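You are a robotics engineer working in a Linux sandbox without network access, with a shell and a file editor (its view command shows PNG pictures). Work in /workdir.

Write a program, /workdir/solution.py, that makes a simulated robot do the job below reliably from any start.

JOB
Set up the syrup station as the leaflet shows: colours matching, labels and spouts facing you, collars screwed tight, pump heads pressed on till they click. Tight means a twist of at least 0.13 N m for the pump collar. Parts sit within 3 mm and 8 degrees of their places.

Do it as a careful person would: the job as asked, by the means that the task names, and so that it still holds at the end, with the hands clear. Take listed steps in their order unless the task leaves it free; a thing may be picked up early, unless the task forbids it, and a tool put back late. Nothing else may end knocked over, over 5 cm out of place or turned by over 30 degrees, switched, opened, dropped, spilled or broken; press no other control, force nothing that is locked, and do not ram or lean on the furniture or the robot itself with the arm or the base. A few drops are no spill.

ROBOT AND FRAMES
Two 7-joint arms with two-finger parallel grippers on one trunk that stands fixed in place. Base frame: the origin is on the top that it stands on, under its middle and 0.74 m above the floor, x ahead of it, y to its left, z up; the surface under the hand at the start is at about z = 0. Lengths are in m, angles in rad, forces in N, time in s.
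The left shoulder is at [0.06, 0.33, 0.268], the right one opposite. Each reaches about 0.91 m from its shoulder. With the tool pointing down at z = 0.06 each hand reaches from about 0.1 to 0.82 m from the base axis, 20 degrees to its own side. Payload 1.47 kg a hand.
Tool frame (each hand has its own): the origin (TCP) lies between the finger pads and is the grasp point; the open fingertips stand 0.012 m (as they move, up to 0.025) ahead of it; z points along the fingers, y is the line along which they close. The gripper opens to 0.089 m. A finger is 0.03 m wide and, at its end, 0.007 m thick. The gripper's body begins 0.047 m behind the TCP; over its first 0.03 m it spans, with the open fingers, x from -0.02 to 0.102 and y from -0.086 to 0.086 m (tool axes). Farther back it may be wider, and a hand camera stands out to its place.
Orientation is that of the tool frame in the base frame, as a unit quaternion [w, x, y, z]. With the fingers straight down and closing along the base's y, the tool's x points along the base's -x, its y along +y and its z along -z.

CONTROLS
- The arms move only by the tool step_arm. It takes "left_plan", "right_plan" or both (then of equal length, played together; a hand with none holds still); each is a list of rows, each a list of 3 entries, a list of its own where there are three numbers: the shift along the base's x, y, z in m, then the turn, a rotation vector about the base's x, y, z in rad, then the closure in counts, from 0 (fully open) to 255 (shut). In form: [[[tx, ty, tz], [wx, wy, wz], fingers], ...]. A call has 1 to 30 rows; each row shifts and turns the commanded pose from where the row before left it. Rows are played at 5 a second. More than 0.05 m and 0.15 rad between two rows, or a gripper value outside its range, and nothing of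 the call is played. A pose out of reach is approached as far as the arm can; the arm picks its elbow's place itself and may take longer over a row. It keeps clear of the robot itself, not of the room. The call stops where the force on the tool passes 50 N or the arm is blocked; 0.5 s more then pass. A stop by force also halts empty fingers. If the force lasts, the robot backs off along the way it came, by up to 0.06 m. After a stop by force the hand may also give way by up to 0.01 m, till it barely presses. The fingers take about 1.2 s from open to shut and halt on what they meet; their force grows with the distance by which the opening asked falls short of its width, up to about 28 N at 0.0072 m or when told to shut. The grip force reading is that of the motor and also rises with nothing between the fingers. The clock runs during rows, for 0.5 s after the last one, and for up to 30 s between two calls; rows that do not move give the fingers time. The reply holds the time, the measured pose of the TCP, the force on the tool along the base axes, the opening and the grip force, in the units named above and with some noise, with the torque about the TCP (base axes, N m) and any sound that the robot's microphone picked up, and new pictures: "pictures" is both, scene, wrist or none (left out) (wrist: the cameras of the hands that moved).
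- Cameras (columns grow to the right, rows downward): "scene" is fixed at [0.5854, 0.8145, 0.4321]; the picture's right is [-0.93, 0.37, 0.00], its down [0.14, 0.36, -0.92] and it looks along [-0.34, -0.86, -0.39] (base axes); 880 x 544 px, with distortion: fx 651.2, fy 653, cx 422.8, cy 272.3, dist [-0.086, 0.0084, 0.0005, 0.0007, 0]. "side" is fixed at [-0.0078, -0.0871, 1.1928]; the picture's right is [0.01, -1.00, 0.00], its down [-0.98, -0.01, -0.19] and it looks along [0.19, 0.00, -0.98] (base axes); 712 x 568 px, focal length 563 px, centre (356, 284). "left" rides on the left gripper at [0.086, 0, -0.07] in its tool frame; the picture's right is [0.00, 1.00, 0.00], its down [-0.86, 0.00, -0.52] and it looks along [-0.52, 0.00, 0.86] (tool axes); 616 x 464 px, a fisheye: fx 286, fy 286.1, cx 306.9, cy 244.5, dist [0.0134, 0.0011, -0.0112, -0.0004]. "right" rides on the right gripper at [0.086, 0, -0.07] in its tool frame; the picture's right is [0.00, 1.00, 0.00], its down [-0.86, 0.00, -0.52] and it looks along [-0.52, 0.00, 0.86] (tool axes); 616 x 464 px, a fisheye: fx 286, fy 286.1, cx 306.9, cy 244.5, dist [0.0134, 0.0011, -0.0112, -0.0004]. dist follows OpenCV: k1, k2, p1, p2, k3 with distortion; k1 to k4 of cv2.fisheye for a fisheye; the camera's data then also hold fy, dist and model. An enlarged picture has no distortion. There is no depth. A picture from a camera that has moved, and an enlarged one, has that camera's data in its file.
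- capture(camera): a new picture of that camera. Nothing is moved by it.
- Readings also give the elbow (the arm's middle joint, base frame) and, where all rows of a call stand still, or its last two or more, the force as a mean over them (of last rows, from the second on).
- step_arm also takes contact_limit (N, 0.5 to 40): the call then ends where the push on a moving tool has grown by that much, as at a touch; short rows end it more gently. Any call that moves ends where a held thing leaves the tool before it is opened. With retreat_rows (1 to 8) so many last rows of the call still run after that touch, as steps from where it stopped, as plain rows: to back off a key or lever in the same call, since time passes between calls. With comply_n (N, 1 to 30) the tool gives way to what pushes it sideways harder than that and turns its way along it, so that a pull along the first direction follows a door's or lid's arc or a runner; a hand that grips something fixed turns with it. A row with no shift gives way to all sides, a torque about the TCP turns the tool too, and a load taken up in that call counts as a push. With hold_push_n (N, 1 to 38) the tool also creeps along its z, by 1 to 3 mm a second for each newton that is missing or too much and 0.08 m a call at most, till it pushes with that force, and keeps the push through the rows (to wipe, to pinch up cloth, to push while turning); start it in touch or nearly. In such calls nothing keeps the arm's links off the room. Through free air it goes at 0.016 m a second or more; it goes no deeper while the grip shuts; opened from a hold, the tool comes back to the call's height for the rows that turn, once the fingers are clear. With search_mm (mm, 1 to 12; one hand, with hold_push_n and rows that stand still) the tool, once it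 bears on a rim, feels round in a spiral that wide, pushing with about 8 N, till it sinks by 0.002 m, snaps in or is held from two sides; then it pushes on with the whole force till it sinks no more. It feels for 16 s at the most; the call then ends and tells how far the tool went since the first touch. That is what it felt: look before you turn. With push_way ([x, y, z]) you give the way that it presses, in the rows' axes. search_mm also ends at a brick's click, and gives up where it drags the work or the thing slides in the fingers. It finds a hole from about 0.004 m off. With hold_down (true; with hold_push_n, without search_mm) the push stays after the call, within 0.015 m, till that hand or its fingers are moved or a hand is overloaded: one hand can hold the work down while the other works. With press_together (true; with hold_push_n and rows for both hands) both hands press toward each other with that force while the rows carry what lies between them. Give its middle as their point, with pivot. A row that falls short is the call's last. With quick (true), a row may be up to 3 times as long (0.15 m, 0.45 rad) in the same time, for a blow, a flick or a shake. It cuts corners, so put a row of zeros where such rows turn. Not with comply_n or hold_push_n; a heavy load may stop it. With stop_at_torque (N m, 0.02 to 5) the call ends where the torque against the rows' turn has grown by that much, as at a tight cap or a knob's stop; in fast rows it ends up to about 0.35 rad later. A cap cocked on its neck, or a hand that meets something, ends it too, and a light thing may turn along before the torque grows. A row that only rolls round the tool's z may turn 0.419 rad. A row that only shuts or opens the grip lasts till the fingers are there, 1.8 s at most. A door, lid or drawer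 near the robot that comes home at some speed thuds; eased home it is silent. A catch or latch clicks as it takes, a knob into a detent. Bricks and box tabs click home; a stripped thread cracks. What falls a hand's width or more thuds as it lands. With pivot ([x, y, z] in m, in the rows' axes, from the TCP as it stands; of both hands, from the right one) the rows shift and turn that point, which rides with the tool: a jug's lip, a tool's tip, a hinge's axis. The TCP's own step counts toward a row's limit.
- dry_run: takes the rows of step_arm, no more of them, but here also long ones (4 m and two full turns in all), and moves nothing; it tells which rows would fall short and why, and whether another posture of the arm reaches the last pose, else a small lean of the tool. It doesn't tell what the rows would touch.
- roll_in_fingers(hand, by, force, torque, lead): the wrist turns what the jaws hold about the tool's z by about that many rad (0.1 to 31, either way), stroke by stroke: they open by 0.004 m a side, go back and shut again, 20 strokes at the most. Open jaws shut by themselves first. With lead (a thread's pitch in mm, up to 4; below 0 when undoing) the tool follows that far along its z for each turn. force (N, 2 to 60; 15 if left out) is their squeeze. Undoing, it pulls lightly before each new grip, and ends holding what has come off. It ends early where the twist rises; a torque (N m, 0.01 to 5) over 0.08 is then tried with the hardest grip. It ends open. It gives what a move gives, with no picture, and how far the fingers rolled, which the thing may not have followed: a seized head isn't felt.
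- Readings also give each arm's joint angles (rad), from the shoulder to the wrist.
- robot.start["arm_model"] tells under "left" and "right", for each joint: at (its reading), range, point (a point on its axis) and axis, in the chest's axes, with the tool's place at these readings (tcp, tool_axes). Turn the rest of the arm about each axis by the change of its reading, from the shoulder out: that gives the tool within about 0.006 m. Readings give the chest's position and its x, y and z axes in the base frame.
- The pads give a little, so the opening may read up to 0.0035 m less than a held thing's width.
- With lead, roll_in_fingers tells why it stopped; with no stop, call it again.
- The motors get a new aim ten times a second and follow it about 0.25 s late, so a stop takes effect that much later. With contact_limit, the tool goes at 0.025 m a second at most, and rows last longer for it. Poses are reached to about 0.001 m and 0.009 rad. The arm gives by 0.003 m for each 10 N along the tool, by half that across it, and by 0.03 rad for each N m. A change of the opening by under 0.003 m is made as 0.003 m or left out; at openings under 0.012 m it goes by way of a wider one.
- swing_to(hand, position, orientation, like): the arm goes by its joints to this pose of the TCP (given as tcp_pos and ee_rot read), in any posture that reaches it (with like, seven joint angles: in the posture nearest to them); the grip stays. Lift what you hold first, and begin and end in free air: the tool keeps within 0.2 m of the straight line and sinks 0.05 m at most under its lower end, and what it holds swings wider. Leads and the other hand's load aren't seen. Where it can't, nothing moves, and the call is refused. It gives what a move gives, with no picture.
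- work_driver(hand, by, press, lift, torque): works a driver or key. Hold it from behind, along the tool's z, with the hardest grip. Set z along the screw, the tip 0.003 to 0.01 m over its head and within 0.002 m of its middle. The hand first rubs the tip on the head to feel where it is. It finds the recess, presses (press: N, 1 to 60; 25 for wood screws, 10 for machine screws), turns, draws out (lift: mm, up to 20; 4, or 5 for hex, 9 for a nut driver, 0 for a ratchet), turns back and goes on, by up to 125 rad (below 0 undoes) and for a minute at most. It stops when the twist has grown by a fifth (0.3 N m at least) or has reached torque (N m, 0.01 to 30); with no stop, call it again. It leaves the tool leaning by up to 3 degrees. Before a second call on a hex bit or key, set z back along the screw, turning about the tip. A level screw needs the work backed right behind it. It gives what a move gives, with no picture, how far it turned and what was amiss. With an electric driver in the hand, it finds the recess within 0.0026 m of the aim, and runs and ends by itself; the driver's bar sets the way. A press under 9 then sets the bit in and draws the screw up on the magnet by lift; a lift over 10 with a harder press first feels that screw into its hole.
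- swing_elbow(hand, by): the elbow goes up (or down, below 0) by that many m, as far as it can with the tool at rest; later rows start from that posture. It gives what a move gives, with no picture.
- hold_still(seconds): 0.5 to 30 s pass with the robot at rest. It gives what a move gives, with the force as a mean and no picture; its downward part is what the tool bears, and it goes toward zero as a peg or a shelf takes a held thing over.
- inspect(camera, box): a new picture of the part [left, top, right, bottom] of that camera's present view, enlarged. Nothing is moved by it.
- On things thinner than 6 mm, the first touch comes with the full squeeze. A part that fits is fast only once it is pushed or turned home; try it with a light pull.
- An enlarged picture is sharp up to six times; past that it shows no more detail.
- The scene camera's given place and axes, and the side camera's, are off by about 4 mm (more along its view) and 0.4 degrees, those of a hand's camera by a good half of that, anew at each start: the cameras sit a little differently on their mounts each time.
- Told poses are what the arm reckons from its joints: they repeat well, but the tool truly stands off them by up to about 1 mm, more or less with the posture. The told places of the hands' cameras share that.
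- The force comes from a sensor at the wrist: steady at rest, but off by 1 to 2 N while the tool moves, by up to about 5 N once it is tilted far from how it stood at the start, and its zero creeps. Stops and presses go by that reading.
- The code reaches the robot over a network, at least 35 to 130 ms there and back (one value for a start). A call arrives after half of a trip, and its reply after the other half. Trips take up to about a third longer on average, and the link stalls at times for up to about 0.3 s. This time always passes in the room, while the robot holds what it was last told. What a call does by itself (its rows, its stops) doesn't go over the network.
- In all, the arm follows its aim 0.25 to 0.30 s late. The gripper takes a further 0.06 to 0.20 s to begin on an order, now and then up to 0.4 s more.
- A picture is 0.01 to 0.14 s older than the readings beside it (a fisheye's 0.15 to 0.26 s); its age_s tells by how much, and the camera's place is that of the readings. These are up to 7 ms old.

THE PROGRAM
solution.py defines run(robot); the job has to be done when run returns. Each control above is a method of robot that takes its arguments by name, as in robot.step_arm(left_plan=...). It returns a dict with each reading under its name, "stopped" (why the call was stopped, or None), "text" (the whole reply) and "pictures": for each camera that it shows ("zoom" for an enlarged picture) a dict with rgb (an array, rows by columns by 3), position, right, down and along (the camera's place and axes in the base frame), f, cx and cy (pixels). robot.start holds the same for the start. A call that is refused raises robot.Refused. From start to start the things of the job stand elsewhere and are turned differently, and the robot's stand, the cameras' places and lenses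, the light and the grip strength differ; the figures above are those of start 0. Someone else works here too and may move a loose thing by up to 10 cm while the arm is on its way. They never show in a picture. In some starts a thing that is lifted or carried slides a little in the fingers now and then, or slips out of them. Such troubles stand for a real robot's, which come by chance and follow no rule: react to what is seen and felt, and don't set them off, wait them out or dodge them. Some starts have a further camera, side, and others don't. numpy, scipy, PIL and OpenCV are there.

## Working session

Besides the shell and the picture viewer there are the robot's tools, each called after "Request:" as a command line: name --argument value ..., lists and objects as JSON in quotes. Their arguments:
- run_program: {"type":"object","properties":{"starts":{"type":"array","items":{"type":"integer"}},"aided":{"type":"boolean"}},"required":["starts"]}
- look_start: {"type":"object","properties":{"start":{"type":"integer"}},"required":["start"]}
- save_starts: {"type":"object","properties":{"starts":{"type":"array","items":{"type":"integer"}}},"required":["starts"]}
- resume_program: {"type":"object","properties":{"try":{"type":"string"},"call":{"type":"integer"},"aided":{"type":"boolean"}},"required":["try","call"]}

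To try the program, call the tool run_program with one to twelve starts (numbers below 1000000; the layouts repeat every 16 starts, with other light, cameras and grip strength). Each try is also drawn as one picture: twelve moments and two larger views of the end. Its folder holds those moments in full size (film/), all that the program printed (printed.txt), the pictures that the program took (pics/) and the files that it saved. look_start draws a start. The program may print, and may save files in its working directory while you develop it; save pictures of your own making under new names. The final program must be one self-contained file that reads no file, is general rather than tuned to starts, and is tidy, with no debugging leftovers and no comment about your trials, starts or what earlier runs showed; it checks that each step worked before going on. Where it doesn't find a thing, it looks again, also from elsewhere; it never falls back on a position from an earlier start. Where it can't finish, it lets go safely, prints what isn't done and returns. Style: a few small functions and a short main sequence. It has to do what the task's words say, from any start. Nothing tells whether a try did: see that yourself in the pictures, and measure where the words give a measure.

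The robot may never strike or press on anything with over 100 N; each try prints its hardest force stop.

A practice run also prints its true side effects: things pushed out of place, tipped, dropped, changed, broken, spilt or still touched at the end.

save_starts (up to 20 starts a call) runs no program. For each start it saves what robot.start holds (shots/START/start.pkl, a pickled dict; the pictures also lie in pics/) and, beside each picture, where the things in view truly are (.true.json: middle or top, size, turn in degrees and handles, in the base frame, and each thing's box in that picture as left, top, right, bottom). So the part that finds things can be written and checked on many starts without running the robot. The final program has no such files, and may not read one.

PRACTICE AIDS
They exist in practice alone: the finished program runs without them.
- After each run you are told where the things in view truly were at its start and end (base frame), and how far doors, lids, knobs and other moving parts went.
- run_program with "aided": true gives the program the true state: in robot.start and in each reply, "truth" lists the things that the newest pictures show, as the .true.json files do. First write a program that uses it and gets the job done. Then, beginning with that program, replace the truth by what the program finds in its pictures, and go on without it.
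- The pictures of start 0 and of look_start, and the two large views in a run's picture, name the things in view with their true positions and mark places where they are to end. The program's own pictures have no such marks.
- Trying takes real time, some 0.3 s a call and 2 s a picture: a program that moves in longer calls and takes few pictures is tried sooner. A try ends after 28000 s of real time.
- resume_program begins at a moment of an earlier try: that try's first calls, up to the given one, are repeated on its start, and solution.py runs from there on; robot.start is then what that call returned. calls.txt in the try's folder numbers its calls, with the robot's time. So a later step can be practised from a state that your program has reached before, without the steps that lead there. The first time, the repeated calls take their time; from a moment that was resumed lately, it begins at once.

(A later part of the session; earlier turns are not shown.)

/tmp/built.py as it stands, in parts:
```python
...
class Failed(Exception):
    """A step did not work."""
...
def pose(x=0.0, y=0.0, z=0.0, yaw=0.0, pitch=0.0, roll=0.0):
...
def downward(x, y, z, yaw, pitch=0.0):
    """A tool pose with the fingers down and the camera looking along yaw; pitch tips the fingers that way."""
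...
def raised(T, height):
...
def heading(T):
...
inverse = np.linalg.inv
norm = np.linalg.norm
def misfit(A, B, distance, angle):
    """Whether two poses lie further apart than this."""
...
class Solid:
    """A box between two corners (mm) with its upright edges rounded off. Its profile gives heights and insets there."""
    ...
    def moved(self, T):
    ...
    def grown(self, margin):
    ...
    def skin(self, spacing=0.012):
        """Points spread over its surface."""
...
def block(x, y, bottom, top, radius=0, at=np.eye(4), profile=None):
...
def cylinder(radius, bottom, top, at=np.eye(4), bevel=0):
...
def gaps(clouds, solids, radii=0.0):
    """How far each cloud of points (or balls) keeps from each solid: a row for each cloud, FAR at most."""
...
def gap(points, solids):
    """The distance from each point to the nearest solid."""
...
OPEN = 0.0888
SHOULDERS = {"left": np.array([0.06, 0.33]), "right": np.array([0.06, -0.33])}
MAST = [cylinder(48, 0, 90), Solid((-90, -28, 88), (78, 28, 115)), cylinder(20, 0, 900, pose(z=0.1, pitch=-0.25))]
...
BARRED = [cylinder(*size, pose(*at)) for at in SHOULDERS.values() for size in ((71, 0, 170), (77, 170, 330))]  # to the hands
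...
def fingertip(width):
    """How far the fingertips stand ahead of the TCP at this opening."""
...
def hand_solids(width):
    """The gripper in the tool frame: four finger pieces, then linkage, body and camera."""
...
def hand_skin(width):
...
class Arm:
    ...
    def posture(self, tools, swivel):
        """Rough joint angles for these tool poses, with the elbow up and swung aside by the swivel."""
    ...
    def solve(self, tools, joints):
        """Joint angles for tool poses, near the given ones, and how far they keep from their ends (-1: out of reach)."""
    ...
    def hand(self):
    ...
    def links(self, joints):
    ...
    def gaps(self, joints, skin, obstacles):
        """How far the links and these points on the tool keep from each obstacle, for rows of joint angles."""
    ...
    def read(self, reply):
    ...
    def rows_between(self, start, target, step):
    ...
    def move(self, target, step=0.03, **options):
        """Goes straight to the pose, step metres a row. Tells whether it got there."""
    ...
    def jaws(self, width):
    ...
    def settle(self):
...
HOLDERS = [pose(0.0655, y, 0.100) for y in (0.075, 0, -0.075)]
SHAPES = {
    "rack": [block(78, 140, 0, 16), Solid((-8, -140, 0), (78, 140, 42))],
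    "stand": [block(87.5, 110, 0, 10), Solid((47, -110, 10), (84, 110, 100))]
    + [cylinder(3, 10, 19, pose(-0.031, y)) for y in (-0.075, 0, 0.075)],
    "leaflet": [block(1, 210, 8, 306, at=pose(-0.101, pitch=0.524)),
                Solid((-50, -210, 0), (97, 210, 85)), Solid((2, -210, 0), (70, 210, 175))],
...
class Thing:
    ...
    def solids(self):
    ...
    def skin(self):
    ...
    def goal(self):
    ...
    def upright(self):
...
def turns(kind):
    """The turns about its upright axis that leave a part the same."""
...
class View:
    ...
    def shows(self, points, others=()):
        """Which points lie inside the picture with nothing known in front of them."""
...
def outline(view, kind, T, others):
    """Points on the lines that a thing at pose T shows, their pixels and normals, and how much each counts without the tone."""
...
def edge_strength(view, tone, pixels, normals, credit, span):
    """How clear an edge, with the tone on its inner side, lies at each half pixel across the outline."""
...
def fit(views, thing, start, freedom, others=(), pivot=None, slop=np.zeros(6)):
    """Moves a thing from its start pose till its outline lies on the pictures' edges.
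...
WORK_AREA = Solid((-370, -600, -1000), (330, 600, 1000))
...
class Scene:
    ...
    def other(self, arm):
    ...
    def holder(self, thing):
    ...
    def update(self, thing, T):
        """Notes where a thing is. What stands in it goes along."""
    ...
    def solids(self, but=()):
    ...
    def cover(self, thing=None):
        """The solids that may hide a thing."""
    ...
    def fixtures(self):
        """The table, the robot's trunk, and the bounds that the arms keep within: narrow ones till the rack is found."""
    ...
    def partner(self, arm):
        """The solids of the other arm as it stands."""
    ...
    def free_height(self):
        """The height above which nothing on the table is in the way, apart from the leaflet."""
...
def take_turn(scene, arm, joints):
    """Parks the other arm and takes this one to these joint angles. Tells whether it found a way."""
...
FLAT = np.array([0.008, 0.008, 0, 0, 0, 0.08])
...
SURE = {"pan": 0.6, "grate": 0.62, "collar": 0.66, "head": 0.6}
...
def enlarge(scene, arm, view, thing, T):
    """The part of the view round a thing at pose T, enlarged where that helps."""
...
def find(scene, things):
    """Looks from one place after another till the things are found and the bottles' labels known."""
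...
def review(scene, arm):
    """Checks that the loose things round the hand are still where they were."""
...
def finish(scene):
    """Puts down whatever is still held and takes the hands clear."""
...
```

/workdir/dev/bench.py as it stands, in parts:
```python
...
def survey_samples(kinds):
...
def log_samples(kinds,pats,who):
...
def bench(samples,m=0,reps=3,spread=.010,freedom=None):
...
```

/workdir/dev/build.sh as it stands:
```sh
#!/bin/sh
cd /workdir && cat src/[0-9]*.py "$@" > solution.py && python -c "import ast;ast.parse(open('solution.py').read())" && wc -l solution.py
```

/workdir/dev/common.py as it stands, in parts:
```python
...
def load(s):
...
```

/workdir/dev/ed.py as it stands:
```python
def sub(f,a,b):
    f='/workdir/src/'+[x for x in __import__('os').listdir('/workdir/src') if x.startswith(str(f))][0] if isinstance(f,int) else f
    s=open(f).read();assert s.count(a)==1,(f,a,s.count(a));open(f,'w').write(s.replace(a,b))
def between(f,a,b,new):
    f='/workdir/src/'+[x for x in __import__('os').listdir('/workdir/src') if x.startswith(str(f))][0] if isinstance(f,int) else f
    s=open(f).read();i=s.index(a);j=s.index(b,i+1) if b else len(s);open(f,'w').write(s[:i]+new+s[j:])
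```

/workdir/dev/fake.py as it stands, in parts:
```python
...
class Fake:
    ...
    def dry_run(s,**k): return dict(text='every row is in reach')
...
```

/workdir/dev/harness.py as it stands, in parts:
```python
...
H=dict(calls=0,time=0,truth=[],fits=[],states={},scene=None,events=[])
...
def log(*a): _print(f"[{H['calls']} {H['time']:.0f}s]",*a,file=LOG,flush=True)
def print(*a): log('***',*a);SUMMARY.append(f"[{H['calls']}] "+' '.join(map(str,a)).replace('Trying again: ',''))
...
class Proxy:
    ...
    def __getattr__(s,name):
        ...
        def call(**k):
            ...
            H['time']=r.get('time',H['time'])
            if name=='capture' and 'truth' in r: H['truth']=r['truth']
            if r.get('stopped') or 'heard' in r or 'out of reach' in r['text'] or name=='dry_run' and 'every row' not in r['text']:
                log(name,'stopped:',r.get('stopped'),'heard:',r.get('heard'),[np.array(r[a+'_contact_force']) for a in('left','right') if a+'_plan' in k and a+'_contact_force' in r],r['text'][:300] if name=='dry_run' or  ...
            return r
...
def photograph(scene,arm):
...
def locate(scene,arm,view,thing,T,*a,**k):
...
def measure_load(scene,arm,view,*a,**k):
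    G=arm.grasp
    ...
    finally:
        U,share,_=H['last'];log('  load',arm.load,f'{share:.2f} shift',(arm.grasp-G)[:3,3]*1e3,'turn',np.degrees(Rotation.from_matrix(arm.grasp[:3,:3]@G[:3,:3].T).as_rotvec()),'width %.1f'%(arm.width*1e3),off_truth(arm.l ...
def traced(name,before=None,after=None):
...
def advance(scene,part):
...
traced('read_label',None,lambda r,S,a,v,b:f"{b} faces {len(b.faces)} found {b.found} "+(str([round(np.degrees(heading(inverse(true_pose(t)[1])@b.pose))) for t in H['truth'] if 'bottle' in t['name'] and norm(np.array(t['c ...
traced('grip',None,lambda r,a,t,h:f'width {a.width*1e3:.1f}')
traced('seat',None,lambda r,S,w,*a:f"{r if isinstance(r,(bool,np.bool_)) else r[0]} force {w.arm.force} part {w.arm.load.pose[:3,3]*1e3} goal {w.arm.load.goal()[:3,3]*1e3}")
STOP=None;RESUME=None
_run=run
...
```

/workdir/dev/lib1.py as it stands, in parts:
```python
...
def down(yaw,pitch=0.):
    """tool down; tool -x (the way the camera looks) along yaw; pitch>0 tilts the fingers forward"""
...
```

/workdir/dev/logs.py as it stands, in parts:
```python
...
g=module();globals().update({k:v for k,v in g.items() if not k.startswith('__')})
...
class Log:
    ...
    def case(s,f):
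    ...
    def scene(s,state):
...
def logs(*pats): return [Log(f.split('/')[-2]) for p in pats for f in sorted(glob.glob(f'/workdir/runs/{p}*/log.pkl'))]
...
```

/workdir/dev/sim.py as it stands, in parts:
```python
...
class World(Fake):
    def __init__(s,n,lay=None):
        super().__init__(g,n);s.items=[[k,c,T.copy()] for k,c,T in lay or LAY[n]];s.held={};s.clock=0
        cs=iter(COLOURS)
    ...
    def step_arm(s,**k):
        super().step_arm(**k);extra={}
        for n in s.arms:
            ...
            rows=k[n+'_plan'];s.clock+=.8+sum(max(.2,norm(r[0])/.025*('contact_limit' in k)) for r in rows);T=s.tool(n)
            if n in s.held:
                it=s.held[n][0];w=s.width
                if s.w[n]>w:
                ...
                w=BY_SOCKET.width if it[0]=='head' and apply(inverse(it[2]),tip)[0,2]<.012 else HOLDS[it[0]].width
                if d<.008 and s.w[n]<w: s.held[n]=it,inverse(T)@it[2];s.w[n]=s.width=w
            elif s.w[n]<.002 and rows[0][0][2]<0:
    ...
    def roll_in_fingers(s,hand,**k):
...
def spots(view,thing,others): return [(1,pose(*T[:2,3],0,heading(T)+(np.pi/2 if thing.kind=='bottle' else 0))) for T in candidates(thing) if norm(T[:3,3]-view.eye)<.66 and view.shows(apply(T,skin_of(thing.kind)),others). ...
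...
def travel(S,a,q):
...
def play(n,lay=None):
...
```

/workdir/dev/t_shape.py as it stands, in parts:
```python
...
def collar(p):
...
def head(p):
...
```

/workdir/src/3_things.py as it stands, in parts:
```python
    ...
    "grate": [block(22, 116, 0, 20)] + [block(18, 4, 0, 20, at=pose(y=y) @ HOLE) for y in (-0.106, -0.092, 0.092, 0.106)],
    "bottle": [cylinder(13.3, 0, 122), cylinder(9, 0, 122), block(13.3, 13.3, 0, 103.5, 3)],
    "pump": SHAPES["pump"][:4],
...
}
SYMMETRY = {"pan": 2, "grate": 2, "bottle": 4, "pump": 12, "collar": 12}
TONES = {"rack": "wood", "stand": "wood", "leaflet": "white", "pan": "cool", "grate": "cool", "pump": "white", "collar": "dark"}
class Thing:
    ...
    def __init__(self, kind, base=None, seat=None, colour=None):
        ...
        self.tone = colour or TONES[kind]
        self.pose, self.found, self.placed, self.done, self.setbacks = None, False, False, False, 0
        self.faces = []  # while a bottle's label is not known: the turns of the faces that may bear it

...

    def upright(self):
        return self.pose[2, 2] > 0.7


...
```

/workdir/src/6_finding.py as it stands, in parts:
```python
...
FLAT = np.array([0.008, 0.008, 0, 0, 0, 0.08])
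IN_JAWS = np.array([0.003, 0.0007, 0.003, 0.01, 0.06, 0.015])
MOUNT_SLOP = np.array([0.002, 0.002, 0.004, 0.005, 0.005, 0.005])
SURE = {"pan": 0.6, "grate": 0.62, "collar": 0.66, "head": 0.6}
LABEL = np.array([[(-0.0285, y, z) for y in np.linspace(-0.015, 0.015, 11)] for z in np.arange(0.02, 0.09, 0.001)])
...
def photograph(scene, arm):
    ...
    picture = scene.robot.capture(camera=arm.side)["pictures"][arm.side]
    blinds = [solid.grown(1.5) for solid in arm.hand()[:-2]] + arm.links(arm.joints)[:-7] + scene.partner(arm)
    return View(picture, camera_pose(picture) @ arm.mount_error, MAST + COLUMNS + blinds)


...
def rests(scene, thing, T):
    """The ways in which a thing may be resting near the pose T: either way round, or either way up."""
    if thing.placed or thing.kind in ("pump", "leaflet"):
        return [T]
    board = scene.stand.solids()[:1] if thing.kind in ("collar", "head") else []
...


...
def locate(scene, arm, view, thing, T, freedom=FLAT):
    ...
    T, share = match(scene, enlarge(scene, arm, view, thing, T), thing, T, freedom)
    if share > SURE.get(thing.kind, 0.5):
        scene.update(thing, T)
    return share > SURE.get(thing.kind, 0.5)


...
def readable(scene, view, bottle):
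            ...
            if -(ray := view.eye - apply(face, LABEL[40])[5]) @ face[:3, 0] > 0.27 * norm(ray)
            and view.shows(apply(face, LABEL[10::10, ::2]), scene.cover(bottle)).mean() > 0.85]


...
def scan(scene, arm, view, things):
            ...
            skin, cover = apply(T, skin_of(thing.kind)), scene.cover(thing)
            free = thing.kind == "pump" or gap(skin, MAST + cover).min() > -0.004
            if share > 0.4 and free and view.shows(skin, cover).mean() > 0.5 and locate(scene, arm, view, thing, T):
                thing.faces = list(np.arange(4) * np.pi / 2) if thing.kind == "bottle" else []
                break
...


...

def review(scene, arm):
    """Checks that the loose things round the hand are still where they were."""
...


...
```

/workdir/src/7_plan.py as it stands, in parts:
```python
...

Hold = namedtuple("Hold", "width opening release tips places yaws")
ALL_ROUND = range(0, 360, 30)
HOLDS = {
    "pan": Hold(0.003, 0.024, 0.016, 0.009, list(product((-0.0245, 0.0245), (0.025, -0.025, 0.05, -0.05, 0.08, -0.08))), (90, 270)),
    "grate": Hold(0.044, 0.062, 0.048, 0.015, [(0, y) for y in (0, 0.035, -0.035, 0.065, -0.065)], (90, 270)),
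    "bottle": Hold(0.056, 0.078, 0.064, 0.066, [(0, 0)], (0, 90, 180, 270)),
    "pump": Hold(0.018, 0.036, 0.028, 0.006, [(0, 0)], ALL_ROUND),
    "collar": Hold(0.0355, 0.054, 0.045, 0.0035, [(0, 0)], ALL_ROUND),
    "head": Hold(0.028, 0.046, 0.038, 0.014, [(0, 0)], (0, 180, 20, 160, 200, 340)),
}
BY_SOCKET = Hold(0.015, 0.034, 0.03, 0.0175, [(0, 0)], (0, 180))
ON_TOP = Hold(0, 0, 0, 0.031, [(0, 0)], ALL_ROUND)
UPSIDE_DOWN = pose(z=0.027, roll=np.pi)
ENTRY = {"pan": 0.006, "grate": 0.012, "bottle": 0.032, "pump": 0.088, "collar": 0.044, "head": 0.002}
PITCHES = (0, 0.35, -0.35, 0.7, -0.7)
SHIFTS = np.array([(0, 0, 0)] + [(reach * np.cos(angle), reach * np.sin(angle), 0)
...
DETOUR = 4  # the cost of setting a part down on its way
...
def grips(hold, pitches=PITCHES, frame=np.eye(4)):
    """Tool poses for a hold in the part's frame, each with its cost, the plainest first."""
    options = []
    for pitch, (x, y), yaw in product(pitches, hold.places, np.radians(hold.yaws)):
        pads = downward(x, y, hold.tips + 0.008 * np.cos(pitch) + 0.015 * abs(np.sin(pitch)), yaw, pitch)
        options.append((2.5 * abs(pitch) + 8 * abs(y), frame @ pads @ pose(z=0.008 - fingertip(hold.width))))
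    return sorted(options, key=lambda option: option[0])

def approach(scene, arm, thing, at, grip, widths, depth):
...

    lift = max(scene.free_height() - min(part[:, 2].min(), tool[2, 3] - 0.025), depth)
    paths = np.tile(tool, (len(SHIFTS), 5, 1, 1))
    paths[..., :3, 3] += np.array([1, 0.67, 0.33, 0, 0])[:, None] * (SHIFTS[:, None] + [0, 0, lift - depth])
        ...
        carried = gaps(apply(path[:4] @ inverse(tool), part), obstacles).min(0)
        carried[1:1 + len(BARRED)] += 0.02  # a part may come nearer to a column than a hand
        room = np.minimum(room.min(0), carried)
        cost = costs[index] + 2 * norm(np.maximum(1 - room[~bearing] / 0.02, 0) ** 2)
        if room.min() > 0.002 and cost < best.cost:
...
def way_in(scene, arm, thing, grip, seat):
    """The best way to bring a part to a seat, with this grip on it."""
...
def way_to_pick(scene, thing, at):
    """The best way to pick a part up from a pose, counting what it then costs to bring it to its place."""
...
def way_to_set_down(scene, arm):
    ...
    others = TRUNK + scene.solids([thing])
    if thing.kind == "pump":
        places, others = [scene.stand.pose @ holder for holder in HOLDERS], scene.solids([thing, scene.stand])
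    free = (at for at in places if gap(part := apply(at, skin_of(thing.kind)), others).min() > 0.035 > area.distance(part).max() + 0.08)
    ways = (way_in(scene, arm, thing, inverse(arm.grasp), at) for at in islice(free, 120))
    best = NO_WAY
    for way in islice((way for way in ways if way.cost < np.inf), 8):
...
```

View /workdir/dev/t.png

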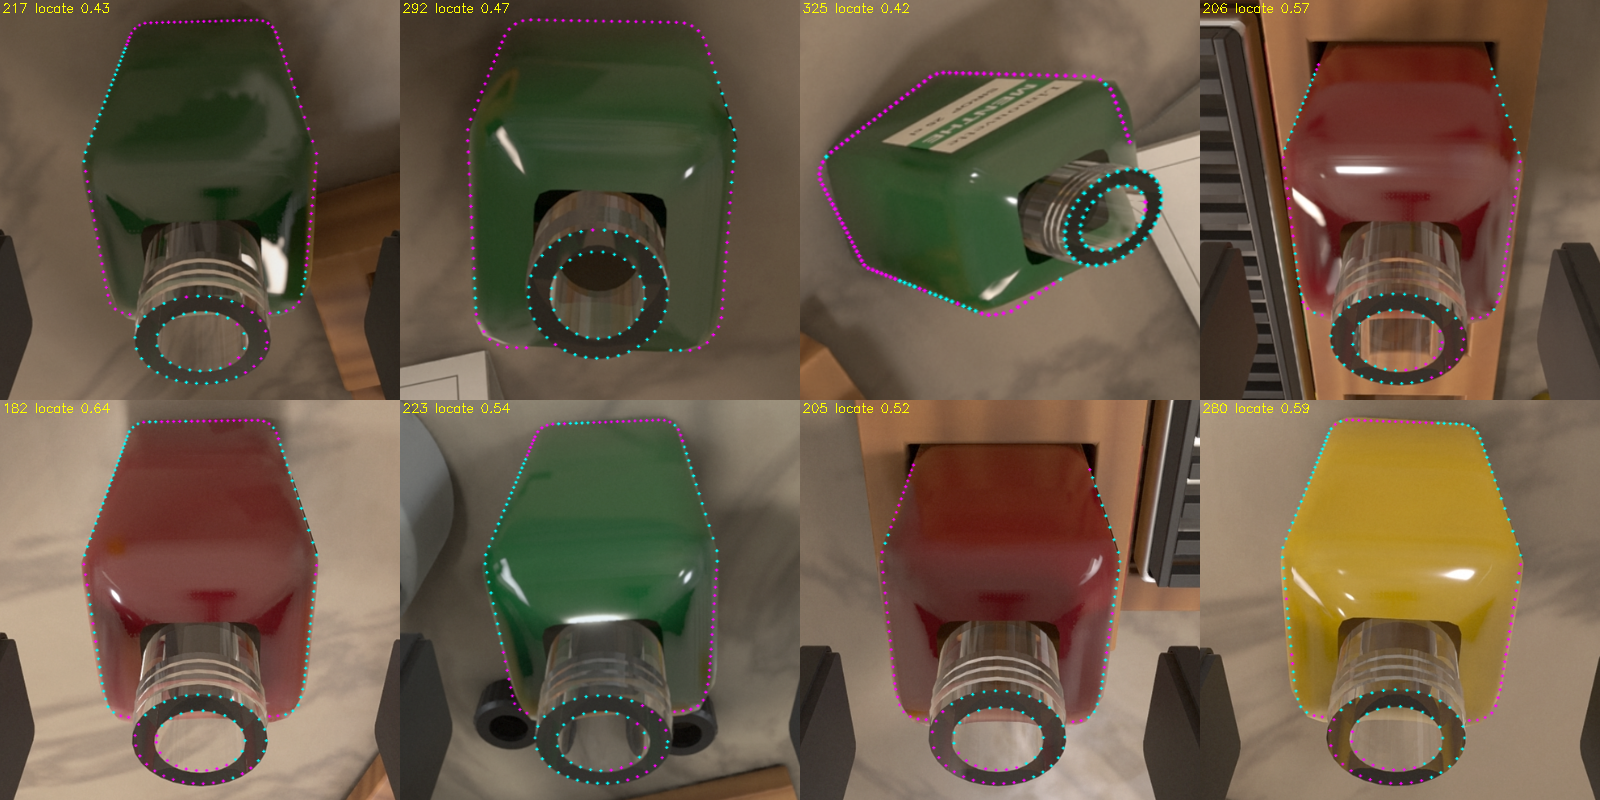

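```bash
cd /workdir && export OMP_NUM_THREADS=1 && cat > /tmp/a.py <<'E'
import sys;sys.path.insert(0,'/workdir/dev')
from logs import *
np.set_printoptions(precision=2)
C=[]
for L in logs('018'):
    for f in L.fits:
        if f['kind']=='bottle' and f['who'][3] in('locate',) and f['views'][0]['pic']['f']>400 and f['result'][1]>.4 and norm(f['views'][0]['camera'][:3,3]-f['result'][0][:3,3])<.3: C.append(L.case(f))
print(len(C))
def score(rim):
    g['RIMS']['bottle']=[rim];r=[]
    for vs,th,oth in C:
        P,u,N,o=outline(vs[0],'bottle',th.pose,oth);k=np.isinf(o)
        if k.sum()>3: r.append(edge_strength(vs[0],th.tone,u[k],N[k],o[k],1)[:,1:4].max(1).mean())
    return np.mean(r) if r else 0
for r in np.arange(8.4,10,.2): print('in %.1f %.2f'%(r,score(cylinder(r,0,122))),end='; ')
print()
for r in np.arange(12.7,14,.2): print('out %.1f %.2f'%(r,score(cylinder(r,0,122))),end='; ')
print()
g['SHAPES']['bottle']=[SHAPES['bottle'][0],cylinder(9,103.5,122)]
for z in (102.6,103.5,104.5):
  print(z,np.array([score(block(r,r,0,z,3)) for r in np.arange(12.5,16,.5)]))
E
python /tmp/a.py
```

```text
14
in 8.4 0.25; in 8.6 0.34; in 8.8 0.46; in 9.0 0.57; in 9.2 0.62; in 9.4 0.59; in 9.6 0.49; in 9.8 0.38; 
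out 12.7 0.19; out 12.9 0.26; out 13.1 0.37; out 13.3 0.49; out 13.5 0.56; out 13.7 0.56; out 13.9 0.49; 
102.6 [0.31 0.31 0.35 0.3  0.29 0.31 0.29]
103.5 [0.3  0.31 0.32 0.27 0.25 0.26 0.3 ]
104.5 [0.28 0.3  0.29 0.25 0.23 0.24 0.24]
```

```bash
cd /workdir && export OMP_NUM_THREADS=1 && PYTHONPATH=dev python - <<'E'
from ed import *
sub(3,'''    "bottle": [cylinder(13.3, 0, 122), cylinder(9, 0, 122), block(13.3, 13.3, 0, 103.5, 3)],''','''    "bottle": [cylinder(13.5, 0, 122), cylinder(9.2, 0, 122)] * 2,  # the lip counts double: the glass has faint edges''')
E
cat dev/t_scan.py; cd dev; timeout 550 python t_scan.py bottle 018 2>&1 | tail -20
```

```text
"""wide-view detection on logged photographs: is the truth among the guesses, and how do false ones score. usage: kinds logs..."""
import sys;sys.path.insert(0,'/workdir/dev')
from logs import *
kinds=sys.argv[1].split(',');R={k:dict(hit=[],miss=[],false=[]) for k in kinds}
for L in logs(*sys.argv[2:]):
    for e in L.events:
        if e['who']!='find': continue
        S=L.scene(e['state']);v=L.view(e['view'])
        for th in S.things:
            if th.kind not in kinds or th.placed or th.kind=='collar' and th is not S.things[-1] or not S.rack.found and th is not S.rack: continue
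            was=th.found;th.found=False;cov=S.cover(th);tr=[true_pose(t)[1] for t in e['truth'] if true_pose(t)[0]==th.kind and (th.kind!='bottle' or t['name'][6:10]==dict(red='gren',green='mint',yellow='lemo')[th.colour])];got=[]
            for i,G in enumerate(guesses(S,v,th)):
                T,q=match(S,v,th,G);d=min([norm(T[:2,3]-U[:2,3]) for U in tr],default=9)
                if v.shows(apply(T,skin_of(th.kind)),cov).mean()<.5: continue
                if d<.012: got.append(T);R[th.kind]['hit'].append(q)
                else: R[th.kind]['false'].append((round(float(q),2),L.run[4:],e['call'],(T[:2,3]*1e3).round().tolist(),round(d*1e3)))
            for U in tr if th.kind not in('head','collar') else ():
                if not got and v.shows(apply(U,skin_of(th.kind)),cov).mean()>.75 and norm(U[:3,3]-v.eye)<.62: R[th.kind]['miss'].append((L.run[4:],e['call']))
            th.found=was
np.set_printoptions(precision=2)
for k,r in R.items(): print(k,'hits',len(r['hit']),np.percentile(r['hit'],[0,10,50]),'miss',r['miss'],'\n   false',len(r['false']),sorted(r['false'])[::-1][:5])
bottle hits 188 [0.29 0.48 0.72] miss [('start0', 178), ('start0', 323), ('start0', 323), ('start1', 51), ('start1', 209), ('start1', 237), ('start1', 249), ('start14', 56), ('start14', 62), ('start14', 78), ('start14', 98), ('start14', 298)] 
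   false 358 [(0.62, 'start14', 82, [442.0, 395.0], 18), (0.56, 'start14', 82, [370.0, 482.0], 41), (0.49, 'start1', 249, [708.0, 344.0], 25), (0.48, 'start1', 149, [649.0, 252.0], 18), (0.46, 'start0', 287, [437.0, 179.0], 31)]
```

```bash
cd /workdir/dev && export OMP_NUM_THREADS=1 && cat > /tmp/a.py <<'E'
import sys;sys.path.insert(0,'/workdir/dev')
from bench import *
bench(list(survey_samples(['bottle'])),0,2)
S=list(log_samples(['bottle'],['018','015','017'],['scan','reach','review','check','seat']));bench(S,4,2)
rng=np.random.default_rng(0);q=[]
for name,th,T,v,oth in S:
    a=rng.uniform(0,6.3);U,s,_=fit([v],th,pose(.04*np.cos(a),.04*np.sin(a))@T@pose(yaw=a),FLAT,oth)
    if norm(U[:3,3]-T[:3,3])>.01: q.append(s)
print('false',np.percentile(q,[50,90,100]))
E
timeout 550 python /tmp/a.py
```

```text
bottle 68 err [1.34 2.92 3.57 5.61] yaw [0.74 2.56 7.76] share [0.45 0.69 0.81]
bottle 136 err [1.35 3.04 4.04 6.04] yaw [0.88 2.31 5.14] share [0.32 0.62 0.77]
false [0.16 0.27 0.36]
```

```bash
cd /workdir && export OMP_NUM_THREADS=1 && PYTHONPATH=dev python - <<'E'
from ed import *
# things
sub(3,'''        self.pose, self.found, self.placed, self.done, self.setbacks = None, False, False, False, 0
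''','''        self.pose, self.found, self.placed, self.done, self.setbacks = None, False, False, False, 0
''')
sub(3,'''    def upright(self):
        return self.pose[2, 2] > 0.7
''','''    def is_seat(self, T):
        """Whether the pose T lies at the part's place, however it is turned."""
        offset = T[:3, 3] - self.goal()[:3, 3] if self.base and self.base.found else np.ones(3)
        return norm(offset[:2]) < 0.0045 and abs(offset[2]) < 0.012

    def sits(self):
        """Whether the part is in its place and turned as it should be."""
        askew = min(abs(heading(inverse(self.goal() @ turn) @ self.pose)) for turn in turns(self.kind))
        return self.is_seat(self.pose) and (askew < 0.1 or self.kind in ROUND)
''')
sub(3,'''SYMMETRY = {''','''ROUND = ("pump", "collar")
SYMMETRY = {''')
# finding
sub(6,'''IN_JAWS = np.array([0.003, 0.0007, 0.003, 0.01, 0.06, 0.015])
''','''# Ways in which a part may sit between the jaws: its tilt, its scatter, and how much better it has to suit the picture.
SLIDES = [(0, [0.0015, 0.0007, 0.001, 0.003, 0.006, 0.005], 0), (0, [0.004, 0.0007, 0.005, 0.003, 0.006, 0.005], 0.05)] + [
    (tilt, [0.004, 0.0007, 0.005, 0.01, 0.08, 0.015], 0.1 + 0.1 * abs(tilt)) for tilt in (0, 0.25, -0.25, 0.5, -0.5)]
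''')
sub(6,'SURE = {"pan": 0.6, "grate": 0.62, "collar": 0.66, "head": 0.6}','SURE = {"pan": 0.6, "grate": 0.62, "bottle": 0.45, "collar": 0.66, "head": 0.6}')
sub(6,'''    blinds = [solid.grown(1.5) for solid in arm.hand()[:-2]] + arm.links(arm.joints)[:-7] + scene.partner(arm)
''','''    hand = [solid.grown(1.5) for solid in hand_solids(arm.width)[:7]] + [PALM]
    blinds = [solid.moved(arm.tool) for solid in hand] + arm.links(arm.joints)[:-7] + scene.partner(arm)
''')
sub(6,'''LABEL = ''','''PALM = Solid((-29, -54, -150), (25, 54, -47))
LABEL = ''')
sub(6,'''    if thing.placed or thing.kind in ("pump", "leaflet"):
''','''    if thing.placed or thing.kind in ("pump", "leaflet") or thing.is_seat(T):
''')
sub(6,'''    if share > SURE.get(thing.kind, 0.5):
        scene.update(thing, T)
    return share > SURE.get(thing.kind, 0.5)
''','''    if there := share > SURE.get(thing.kind, 0.5) * (0.8 if thing.found else 1):
        scene.update(thing, T)
    return there
''')
sub(6,'''    if thing.kind == "pump":
        return [scene.stand.pose @ holder for holder in HOLDERS] if scene.stand.found else []
    poses = [T for _, T in spots(view, thing, scene.cover(thing))]
    return [T for T in poses if thing is scene.rack or gap(T[:3, 3], [WORK_AREA.moved(scene.rack.pose)]) < 0][:4]
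''','''    seat = [thing.goal()] if thing.setbacks and thing.base.found else []
    if thing.kind == "pump":
        return seat + [scene.stand.pose @ holder for holder in HOLDERS if scene.stand.found]
    poses = [T for _, T in spots(view, thing, scene.cover(thing))]
    return seat + [T for T in poses if thing is scene.rack or gap(T[:3, 3], [WORK_AREA.moved(scene.rack.pose)]) < 0][:4]
''')
sub(6,'LABEL[10::10, ::2]','LABEL[15::10, ::2]')
sub(6,'''            free = thing.kind == "pump" or gap(skin, MAST + cover).min() > -0.004
''','''            free = thing.kind == "pump" or thing.is_seat(T) or gap(skin, MAST + cover).min() > -0.004
''')
sub(6,'''thing.faces = list(np.arange(4) * np.pi / 2) if thing.kind == "bottle" else []''','''thing.faces, thing.placed = FACES[:4 * (thing.kind == "bottle")], thing.is_seat(thing.pose)''')
sub(6,'''LABEL = ''','''FACES = [0, np.pi / 2, np.pi, -np.pi / 2]
LABEL = ''')
between(6,'def review(',None,'''def review(scene, arm, view):
    """Checks that the loose things round the hand are still where they were."""
    for thing in scene.things:
        loose = thing.found and not thing.placed and thing is not arm.load and thing.kind not in ("pump", "leaflet")
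        if loose and norm(thing.skin()[:, :2] - arm.tool[:2, 3], axis=1).min() < 0.15:
            if view.shows(thing.skin(), scene.cover(thing)).mean() > 0.6:
                thing.found = (fit([view], thing, thing.pose, FLAT / 3, scene.cover(thing))[1] > 0.5
                               or locate(scene, arm, view, thing, thing.pose))
    if missing := [str(thing) for thing in scene.things if not thing.found]:
        raise Failed("no longer in its place: " + ", ".join(missing))


def measure_load(scene, arm, view):
    """Measures how the held part sits between the jaws."""
    thing, pads = arm.load, arm.tool @ pose(z=fingertip(arm.width) - 0.006)
    view, best, best_share = enlarge(scene, arm, view, thing, thing.pose), None, 0.35
    for tilt, scatter, handicap in SLIDES:
        if best_share + handicap < 1:
            scatter = np.multiply(scatter, [1, 1, 1, 1, 1, 8 if thing.kind == "head" else 1])
            start = pads @ pose(pitch=tilt) @ inverse(pads) @ thing.pose
            T, share, _ = fit([view], thing, start, scatter, scene.cover(thing), pads)
            if share - handicap > best_share:
                best, best_share = T, share - handicap
    if best is None:
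        raise Failed(f"the {thing} can't be made out between the jaws")
    thing.pose, arm.grasp = best, inverse(arm.tool) @ best


''')
# plan
between(7,'Hold = namedtuple','BY_SOCKET =','''Hold = namedtuple("Hold", "width opening release tips places yaws")
ALL_ROUND = range(0, 360, 30)
ALONG = (-0.018, -0.045, -0.075, 0.03, 0.07)  # behind a long part's middle, the camera has its near end in view
HOLDS = {
    "pan": Hold(0.003, 0.024, 0.016, 0.008, list(product(ALONG, (-0.0245, 0.0245))), (90, 270)),
    "grate": Hold(0.044, 0.062, 0.048, 0.015, list(product(ALONG, [0])), (90, 270)),
    "bottle": Hold(0.056, 0.078, 0.064, 0.066, [(0, 0)], (0, 90, 180, 270)),
    "pump": Hold(0.018, 0.036, 0.028, 0.006, [(0, 0)], ALL_ROUND),
    "collar": Hold(0.0355, 0.054, 0.045, 0.0035, [(0, 0)], ALL_ROUND),
    "head": Hold(0.028, 0.046, 0.038, 0.014, [(0, 0)], (0, 180, 20, 160, 200, 340)),
}
''')
sub(7,'BY_SOCKET = Hold(0.015, 0.034, 0.03, 0.0175, [(0, 0)], (0, 180))','BY_SOCKET = Hold(0.015, 0.034, 0.03, 0.0175, [(0, 0)], ALL_ROUND)')
sub(7,'PITCHES = (0, 0.35, -0.35, 0.7, -0.7)','PITCHES = (0, 0.25, -0.25, 0.5, -0.5, 0.7, -0.7)')
sub(7,'''    for pitch, (x, y), yaw in product(pitches, hold.places, np.radians(hold.yaws)):
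        pads = downward(x, y, hold.tips + 0.008 * np.cos(pitch) + 0.015 * abs(np.sin(pitch)), yaw, pitch)
        options.append((2.5 * abs(pitch) + 8 * abs(y), frame @ pads @ pose(z=0.008 - fingertip(hold.width))))
''','''    for pitch, (ahead, aside), yaw in product(pitches, hold.places, np.radians(hold.yaws)):
        pads = pose(yaw=yaw) @ downward(ahead, aside, hold.tips + 0.008 * np.cos(pitch) + 0.015 * abs(np.sin(pitch)), 0, pitch)
        options.append((2.5 * abs(pitch) + 12 * abs(ahead) + (ahead > 0), frame @ pads @ pose(z=0.008 - fingertip(hold.width))))
''')
sub(7,'''    lift = max(scene.free_height() - min(part[:, 2].min(), tool[2, 3] - 0.025), depth)
''','''    sag = 0.04 if thing.kind in ("pan", "grate") else 0
    lift = max(scene.free_height() + sag - min(part[:, 2].min(), tool[2, 3] - 0.025), depth)
''')
sub(7,'''        carried[1:1 + len(BARRED)] += 0.02  # a part may come nearer to a column than a hand
''','''        carried[1:1 + len(BARRED)] += 0.02  # a part may come nearer to a column than a hand
        carried[len(strangers):] += 0.02 * thing.placed
''')
E
cat > src/8_handling.py <<'E'
# ---------------------------------------------------------------- handling

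def go_over(scene, thing, way, opening=None):
    """Takes the hand to the top of its way down, and checks that the rest of the way is in reach and clear."""
    if way.cost == np.inf:
        raise Failed(f"there is no room to handle the {thing}")
    arm, tool = way.arm, way.at @ way.grip
    scene.tried.append((arm, tool))
    if opening is not None:
        arm.jaws(opening)
    if not take_turn(scene, arm, way.joints):
        raise Failed(f"there is no way to the {thing}")
    rows = arm.rows_between(arm.aim, raised(tool, way.depth), 0.03) + arm.rows_between(raised(tool, way.depth), tool, 0.03)
    if "every row is in reach" not in scene.robot.dry_run(**{f"{arm.side}_plan": rows})["text"]:
        raise Failed(f"the {arm.side} hand can't get down to the {thing}")
    scene.tried.pop()
    view = photograph(scene, arm)
    if arm.load:
        measure_load(scene, arm, view)
        if misfit(inverse(arm.grasp), way.grip, 0.008, 0.08):
            raise Failed(f"the {thing} has slid between the jaws")
    review(scene, arm, view)
    scene.tried.append((arm, tool))
    arm.way_out = way


def lower(arm, target, step=0.005):
    if not arm.move(target, step, contact_limit=6):
        raise Failed(f"the {arm.side} hand was stopped on its way down")


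def withdraw(arm):
    """Goes back up to free air, the way that the hand came down."""
    way, arm.way_out = arm.way_out, None
    if way:
        arm.move(raised(arm.aim, max((way.at @ way.grip)[2, 3] + way.depth - arm.aim[2, 3], 0)), 0.01)
        arm.move(way.hover, 0.025)


def hold_for(arm):
    """The hold that a hand has on its load."""
    return HOLDS[arm.load.kind] if arm.grasp[2, 2] < 0 else BY_SOCKET


def holding(arm):
    return abs(arm.width - hold_for(arm).width) < min(0.005, 0.6 * hold_for(arm).width)


def reach(scene, thing, way, opening):
    """Brings the jaws to their place on a thing, after a close look at it."""
    arm = way.arm
    go_over(scene, thing, way, opening)
    lower(arm, raised(way.at @ way.grip, way.depth))
    if not locate(scene, arm, photograph(scene, arm), thing, thing.pose, FLAT / 2) or misfit(thing.pose, way.at, 0.012, 0.2):
        thing.found = thing.placed = False
        raise Failed(f"the {thing} is not where it was")
    lower(arm, raised(thing.pose @ way.grip, way.depth))
    lower(arm, raised(thing.pose @ way.grip, 0.012))
    lower(arm, thing.pose @ way.grip, 0.003)


def grip(arm, thing):
    arm.load, arm.grasp = thing, inverse(arm.aim) @ thing.pose
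    hold = hold_for(arm)
    arm.jaws(max(hold.width - 0.012, 0))
    if not holding(arm):
        let_go(arm, hold.opening)
        raise Failed(f"the jaws missed the {thing}")


def let_go(arm, opening):
    arm.load = None
    arm.jaws(opening)


def pick(scene, thing):
    way = way_to_pick(scene, thing, thing.pose)
    reach(scene, thing, way, (HOLDS[thing.kind] if thing.pose[2, 2] > 0 else BY_SOCKET).opening)
    grip(way.arm, thing)
    thing.placed = False


def hand_over(scene, giver):
    """Passes an upside-down part to the other hand, which comes from the opposite side and so has it the right way up."""
    thing, taker = giver.load, scene.other(giver)
    give, take = meeting(scene, giver)
    taker.jaws(HOLDS[thing.kind].opening)
    if not (take_turn(scene, giver, give) and travel(scene, taker, take)):
        raise Failed(f"the hands can't meet to turn the {thing} over")
    measure_load(scene, giver, photograph(scene, giver))
    ready = taker.aim
    target = min((thing.pose @ grip for _, grip in grips(HOLDS[thing.kind], [0])), key=lambda T: norm(T - ready))
    try:
        lower(taker, target @ pose(z=-0.03))
        lower(taker, target, 0.003)
        grip(taker, thing)
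        let_go(giver, BY_SOCKET.release)
    finally:
        taker.move(ready, 0.005)
    scene.active = giver


def set_down(scene, arm):
    """Puts the held part down out of its place."""
    thing, way = arm.load, way_to_set_down(scene, arm)
    go_over(scene, thing, way)
    lower(arm, raised(way.at @ inverse(arm.grasp), way.depth))
    lower(arm, raised(way.at @ inverse(arm.grasp), 0.006))
    arm.move(raised(way.at @ inverse(arm.grasp), -0.002), 0.0015, contact_limit=5)
    let_go(arm, HOLDS[thing.kind].release)


def line_up(scene, way):
    """Lines the held part up over its place, both seen in one picture. Gives the tool pose that seats it."""
    arm, thing = way.arm, way.arm.load
    landmark = scene.rack if thing.kind == "grate" else thing.base
    offset, target = inverse(thing.goal()) @ way.at, way.at @ inverse(arm.grasp)
    for _ in range(3):
        lower(arm, raised(target, way.depth))
        view = photograph(scene, arm)
        measure_load(scene, arm, view)
        if not locate(scene, arm, view, landmark, landmark.pose, FLAT / 3):
            raise Failed(f"the {landmark} can't be made out under the {thing}")
        target = thing.goal() @ offset @ inverse(arm.grasp)
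        if not misfit(raised(target, way.depth), arm.aim, 0.002, 0.03):
            break
    lower(arm, raised(target, way.depth))
    return target


def seat(arm, target):
    """Lowers the held part till the tool is at the target; where it meets a rim, it feels for the way in."""
    kind = arm.load.kind
    lower(arm, raised(target, ENTRY[kind] + 0.005))
    arm.move(raised(target, -0.002 * (kind != "grate")), 0.003 if kind == "pump" else 0.002, contact_limit=6)
    if arm.tool[2, 3] > target[2, 3] + 0.003 or kind == "head":
        arm.play([[[0, 0, 0], [0, 0, 0], arm.closure]], search_mm=5, hold_push_n=14 if kind == "head" else 7, push_way=[0, 0, -1])
        arm.aim = arm.tool
    if arm.tool[2, 3] > target[2, 3] + (-0.001 if kind == "head" else 0.003):
        raise Failed(f"the {arm.load} did not go into its place")


def put(scene, arm):
    """Puts the held part in its place, or else down where it can be taken with a better grip."""
    thing = arm.load
    way = way_in(scene, arm, thing, inverse(arm.grasp), thing.goal())
    if way.cost > DETOUR + 1:
        return set_down(scene, arm)
    go_over(scene, thing, way)
    seat(arm, line_up(scene, way))
    let_go(arm, HOLDS[thing.kind].release)
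    height = thing.pose[2, 3] - thing.goal()[2, 3] if thing.kind == "head" else 0
    thing.pose, thing.placed = raised(thing.goal(), height), True
    thing.faces = FACES[:4 * (thing.kind == "bottle")]
    check(scene, arm, thing)


def check(scene, arm, thing):
    """Makes sure by a picture from above that a part is at its place."""
    withdraw(arm)
    if not locate(scene, arm, photograph(scene, arm), thing, thing.pose, FLAT / 4) or not thing.is_seat(thing.pose):
        thing.found = thing.placed = False
        raise Failed(f"the {thing} does not sit right")


def screw(scene, collar):
    """Screws a collar down till it is tight."""
    way = way_to_work(scene, collar, HOLDS["collar"])
    reach(scene, collar, way, HOLDS["collar"].opening)
    arm, start = way.arm, way.arm.tool[2, 3]
    reply = arm.read(scene.robot.roll_in_fingers(hand=arm.side, by=20, force=15, torque=0.2, lead=3))
    arm.aim = arm.tool
    arm.jaws(HOLDS["collar"].opening)
    collar.pose = raised(collar.pose, arm.tool[2, 3] - start)
    if "rose to the torque" not in str(reply["stopped"]) or collar.pose[2, 3] > collar.goal()[2, 3] - 0.004:
        raise Failed("a collar is not tight yet")


def press(scene, head):
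    """Presses a head with the shut fingertips till it clicks."""
    way = way_to_work(scene, head, ON_TOP)
    reach(scene, head, way, 0)
    arm, clicked = way.arm, False
    arm.settle()
    rest, home = arm.force[2], head.goal()[2, 3] - 0.0095
    while not clicked and arm.force[2] - rest < 42 and arm.aim[2, 3] > home + 0.02:
        reply = arm.play([[[0, 0, -0.001], [0, 0, 0], arm.closure]] * 2)
        arm.aim, clicked = arm.tool if reply["stopped"] else raised(arm.aim, -0.002), "heard" in reply
    low = arm.tool[2, 3] - 0.052
    if not clicked and low > home + 0.002:
        raise Failed(f"the {head} did not click")
    head.pose[2, 3] = home
    check(scene, arm, head)


E
PYTHONPATH=dev python - <<'E'
from ed import *
between(9,'def advance(','def finish(','''def advance(scene, part):
    """Does the next thing that a part needs: into a hand, the right way up, into its place, tight."""
    find(scene, scene.things)
    if arm := scene.holder(part):
        (hand_over if hold_for(arm) is BY_SOCKET else put)(scene, arm)
    elif not part.sits():
        pick(scene, part)
    else:
        if part.kind in ("collar", "head"):
            (screw if part.kind == "collar" else press)(scene, part)
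        part.done = part.sits()


def regroup(scene):
    """Brings the hands back to free air, and takes note of a part that is no longer between the jaws."""
    for arm in scene.arms:
        withdraw(arm)
        if arm.load and not holding(arm):
            print(f"The {arm.load} has slipped out of the jaws.")
            arm.load.found, arm.load = False, None


def do_step(scene, parts):
    """Does one step of the leaflet. A part that gives trouble is tried again after the others."""
    for _ in range(20 * len(parts)):
        part = min((part for part in parts if not part.done), key=lambda part: (not scene.holder(part), part.setbacks))
        try:
            advance(scene, part)
        except Failed as trouble:
            print(f"Trying again: {trouble}")
            part.setbacks += 1
        regroup(scene)
        if part.done:
            scene.tried.clear()
        if all(part.done for part in parts):
            return
    raise Failed(f"giving up on the {part}")


''')
s=open('/workdir/src/7_plan.py').read().rstrip('\n')+'''


def any_posture(scene, arm, tool):
    """The easiest joint angles that hold the tool at a pose in free air, and their cost."""
    seeds = arm.posture(np.tile(tool, (60, 1, 1)), 0)
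    seeds[:, 4:] = np.random.default_rng(0).uniform([-2.5, 0.3, -3], [2.5, 2.5, 3], (60, 3))
    joints, slack = arm.solve(np.tile(tool, (60, 1, 1)), seeds)
    room = arm.gaps(joints, hand_skin(OPEN)[::3], scene.fixtures() + scene.solids([arm.load])).min(1)
    costs = np.where((slack > 0.3) & (room > 0.03), norm(joints[:, [1, 4, 6]], axis=1), np.inf)
    return joints[costs.argmin()], costs.min()


def meeting(scene, giver):
    """Joint angles at which the hands face each other, level and 0.08 m short of passing the held part."""
    taker, options = scene.other(giver), []
    grip = grips(HOLDS[giver.load.kind], [0])[0][1] @ pose(z=-0.08)
    for x, turn in product((0.26, 0.34), FACES):
        at = pose(x, 0, 0.4, roll=np.copysign(np.pi / 2, SHOULDERS[giver.side][1])) @ pose(yaw=turn)
        (give, cost), (take, more) = any_posture(scene, giver, at @ inverse(giver.grasp)), any_posture(scene, taker, at @ grip)
        options.append((cost + more, give, take))
    cost, give, take = min(options, key=lambda option: option[0])
    if cost == np.inf:
        raise Failed(f"there is no room to turn the {giver.load} over")
    return give, take


'''
open('/workdir/src/7_plan.py','w').write(s)
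E
python - <<'E'
s=open('/workdir/dev/harness.py').read()
s=s.replace("traced('grip',None,lambda r,a,t,h:","traced('grip',None,lambda r,a,t:")
a=s.index("traced('seat'");b=s.index("STOP=None")
s=s[:a]+"traced('seat',None,lambda r,a,T:f\"tool-target {(a.tool-T)[:3,3]*1e3} force {a.force}\")\n"+s[b:]
s=s.replace("log(name,'stopped:',r.get('stopped')","log(name,'stopped:',str(r.get('stopped')).replace('the force on the tool changed by as much as was asked','touch').split(';')[0]")
s=s.replace("            if name=='capture' and","            if 'search_mm' in k: log('SEARCH',[x for x in r['text'].split('\\n') if not x.startswith(('left_','right_','chest','time'))],[np.array(r[a+'_contact_force']) for a in('left','right') if a+'_plan' in k])\n            if name=='capture' and")
s=s.replace("""U,share,_=H['last'];log('  load',arm.load,f'{share:.2f} shift'""","""U=arm.load.pose;log('  load',arm.load,' '.join('%.2f'%f['result'][1] for f in H['fits'] if f['call']==H['calls'] and 'measure_load' in f['who'][:3]),'shift'""")
open('/workdir/dev/harness.py','w').write(s)
s=open('/workdir/dev/sim.py').read()
s=s.replace("        super().step_arm(**k);extra={}","        if 'search_mm' in k:\n            n=[n for n in s.arms if n+'_plan' in k][0];k={n+'_plan':[[[0,0,-.003],[0,0,0],k[n+'_plan'][0][2]]]}\n        super().step_arm(**k);extra={}")
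s=s.replace("            if n in s.held:\n                it=s.held[n][0];w=s.width","            if n in s.held:\n                it=s.held[n][0];w=s.widths[n]").replace("s.w[n]=s.width=w","s.w[n]=s.widths[n]=w").replace("s.held={};","s.held={};s.widths={};")
open('/workdir/dev/sim.py','w').write(s)
E
cd dev; (timeout 500 python sim.py 0 0 3 14 > /tmp/s1 2>&1 &  timeout 500 python sim.py 0 4 2 > /tmp/s2 2>&1; wait); cut -c1-600 /tmp/s1 /tmp/s2
```

```text
0 cpu 25 calls 1014 sim 1122 | The syrup station is set up.
3 cpu 30 calls 1033 sim 1186 | The syrup station is set up.
14 cpu 50 calls 1050 sim 1141 | !: there is no way to the pan | The syrup station is set up.
4 cpu 39 calls 1036 sim 1174 | The syrup station is set up.
2 cpu 49 calls 691 sim 785 | collar: NONE | !: there is no room to handle the collar | collar: NONE | !: there is no room to handle the collar | collar: NONE | !: there is no room to handle the collar | collar: NONE | !: there is no room to handle the collar
```

```bash
cd /workdir && export OMP_NUM_THREADS=1 OPENBLAS_NUM_THREADS=1 && cat > /tmp/stop.py <<'E'
STOP=lambda S,p: len(SUMMARY)>=6
_line_up=line_up
def line_up(scene,way):
    T=_line_up(scene,way);a=np.random.default_rng(H['calls']).uniform(0,6.3);T=pose(.0025*np.cos(a),.0025*np.sin(a))@T;lower(way.arm,raised(T,way.depth));return T
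E
dev/build.sh dev/harness.py /tmp/stop.py && cd dev && (nohup python sim.py 0 1 5 6 7 8 9 10 11 12 13 15 > /tmp/s1 2>&1 &)
```

```text
1508 solution.py
```

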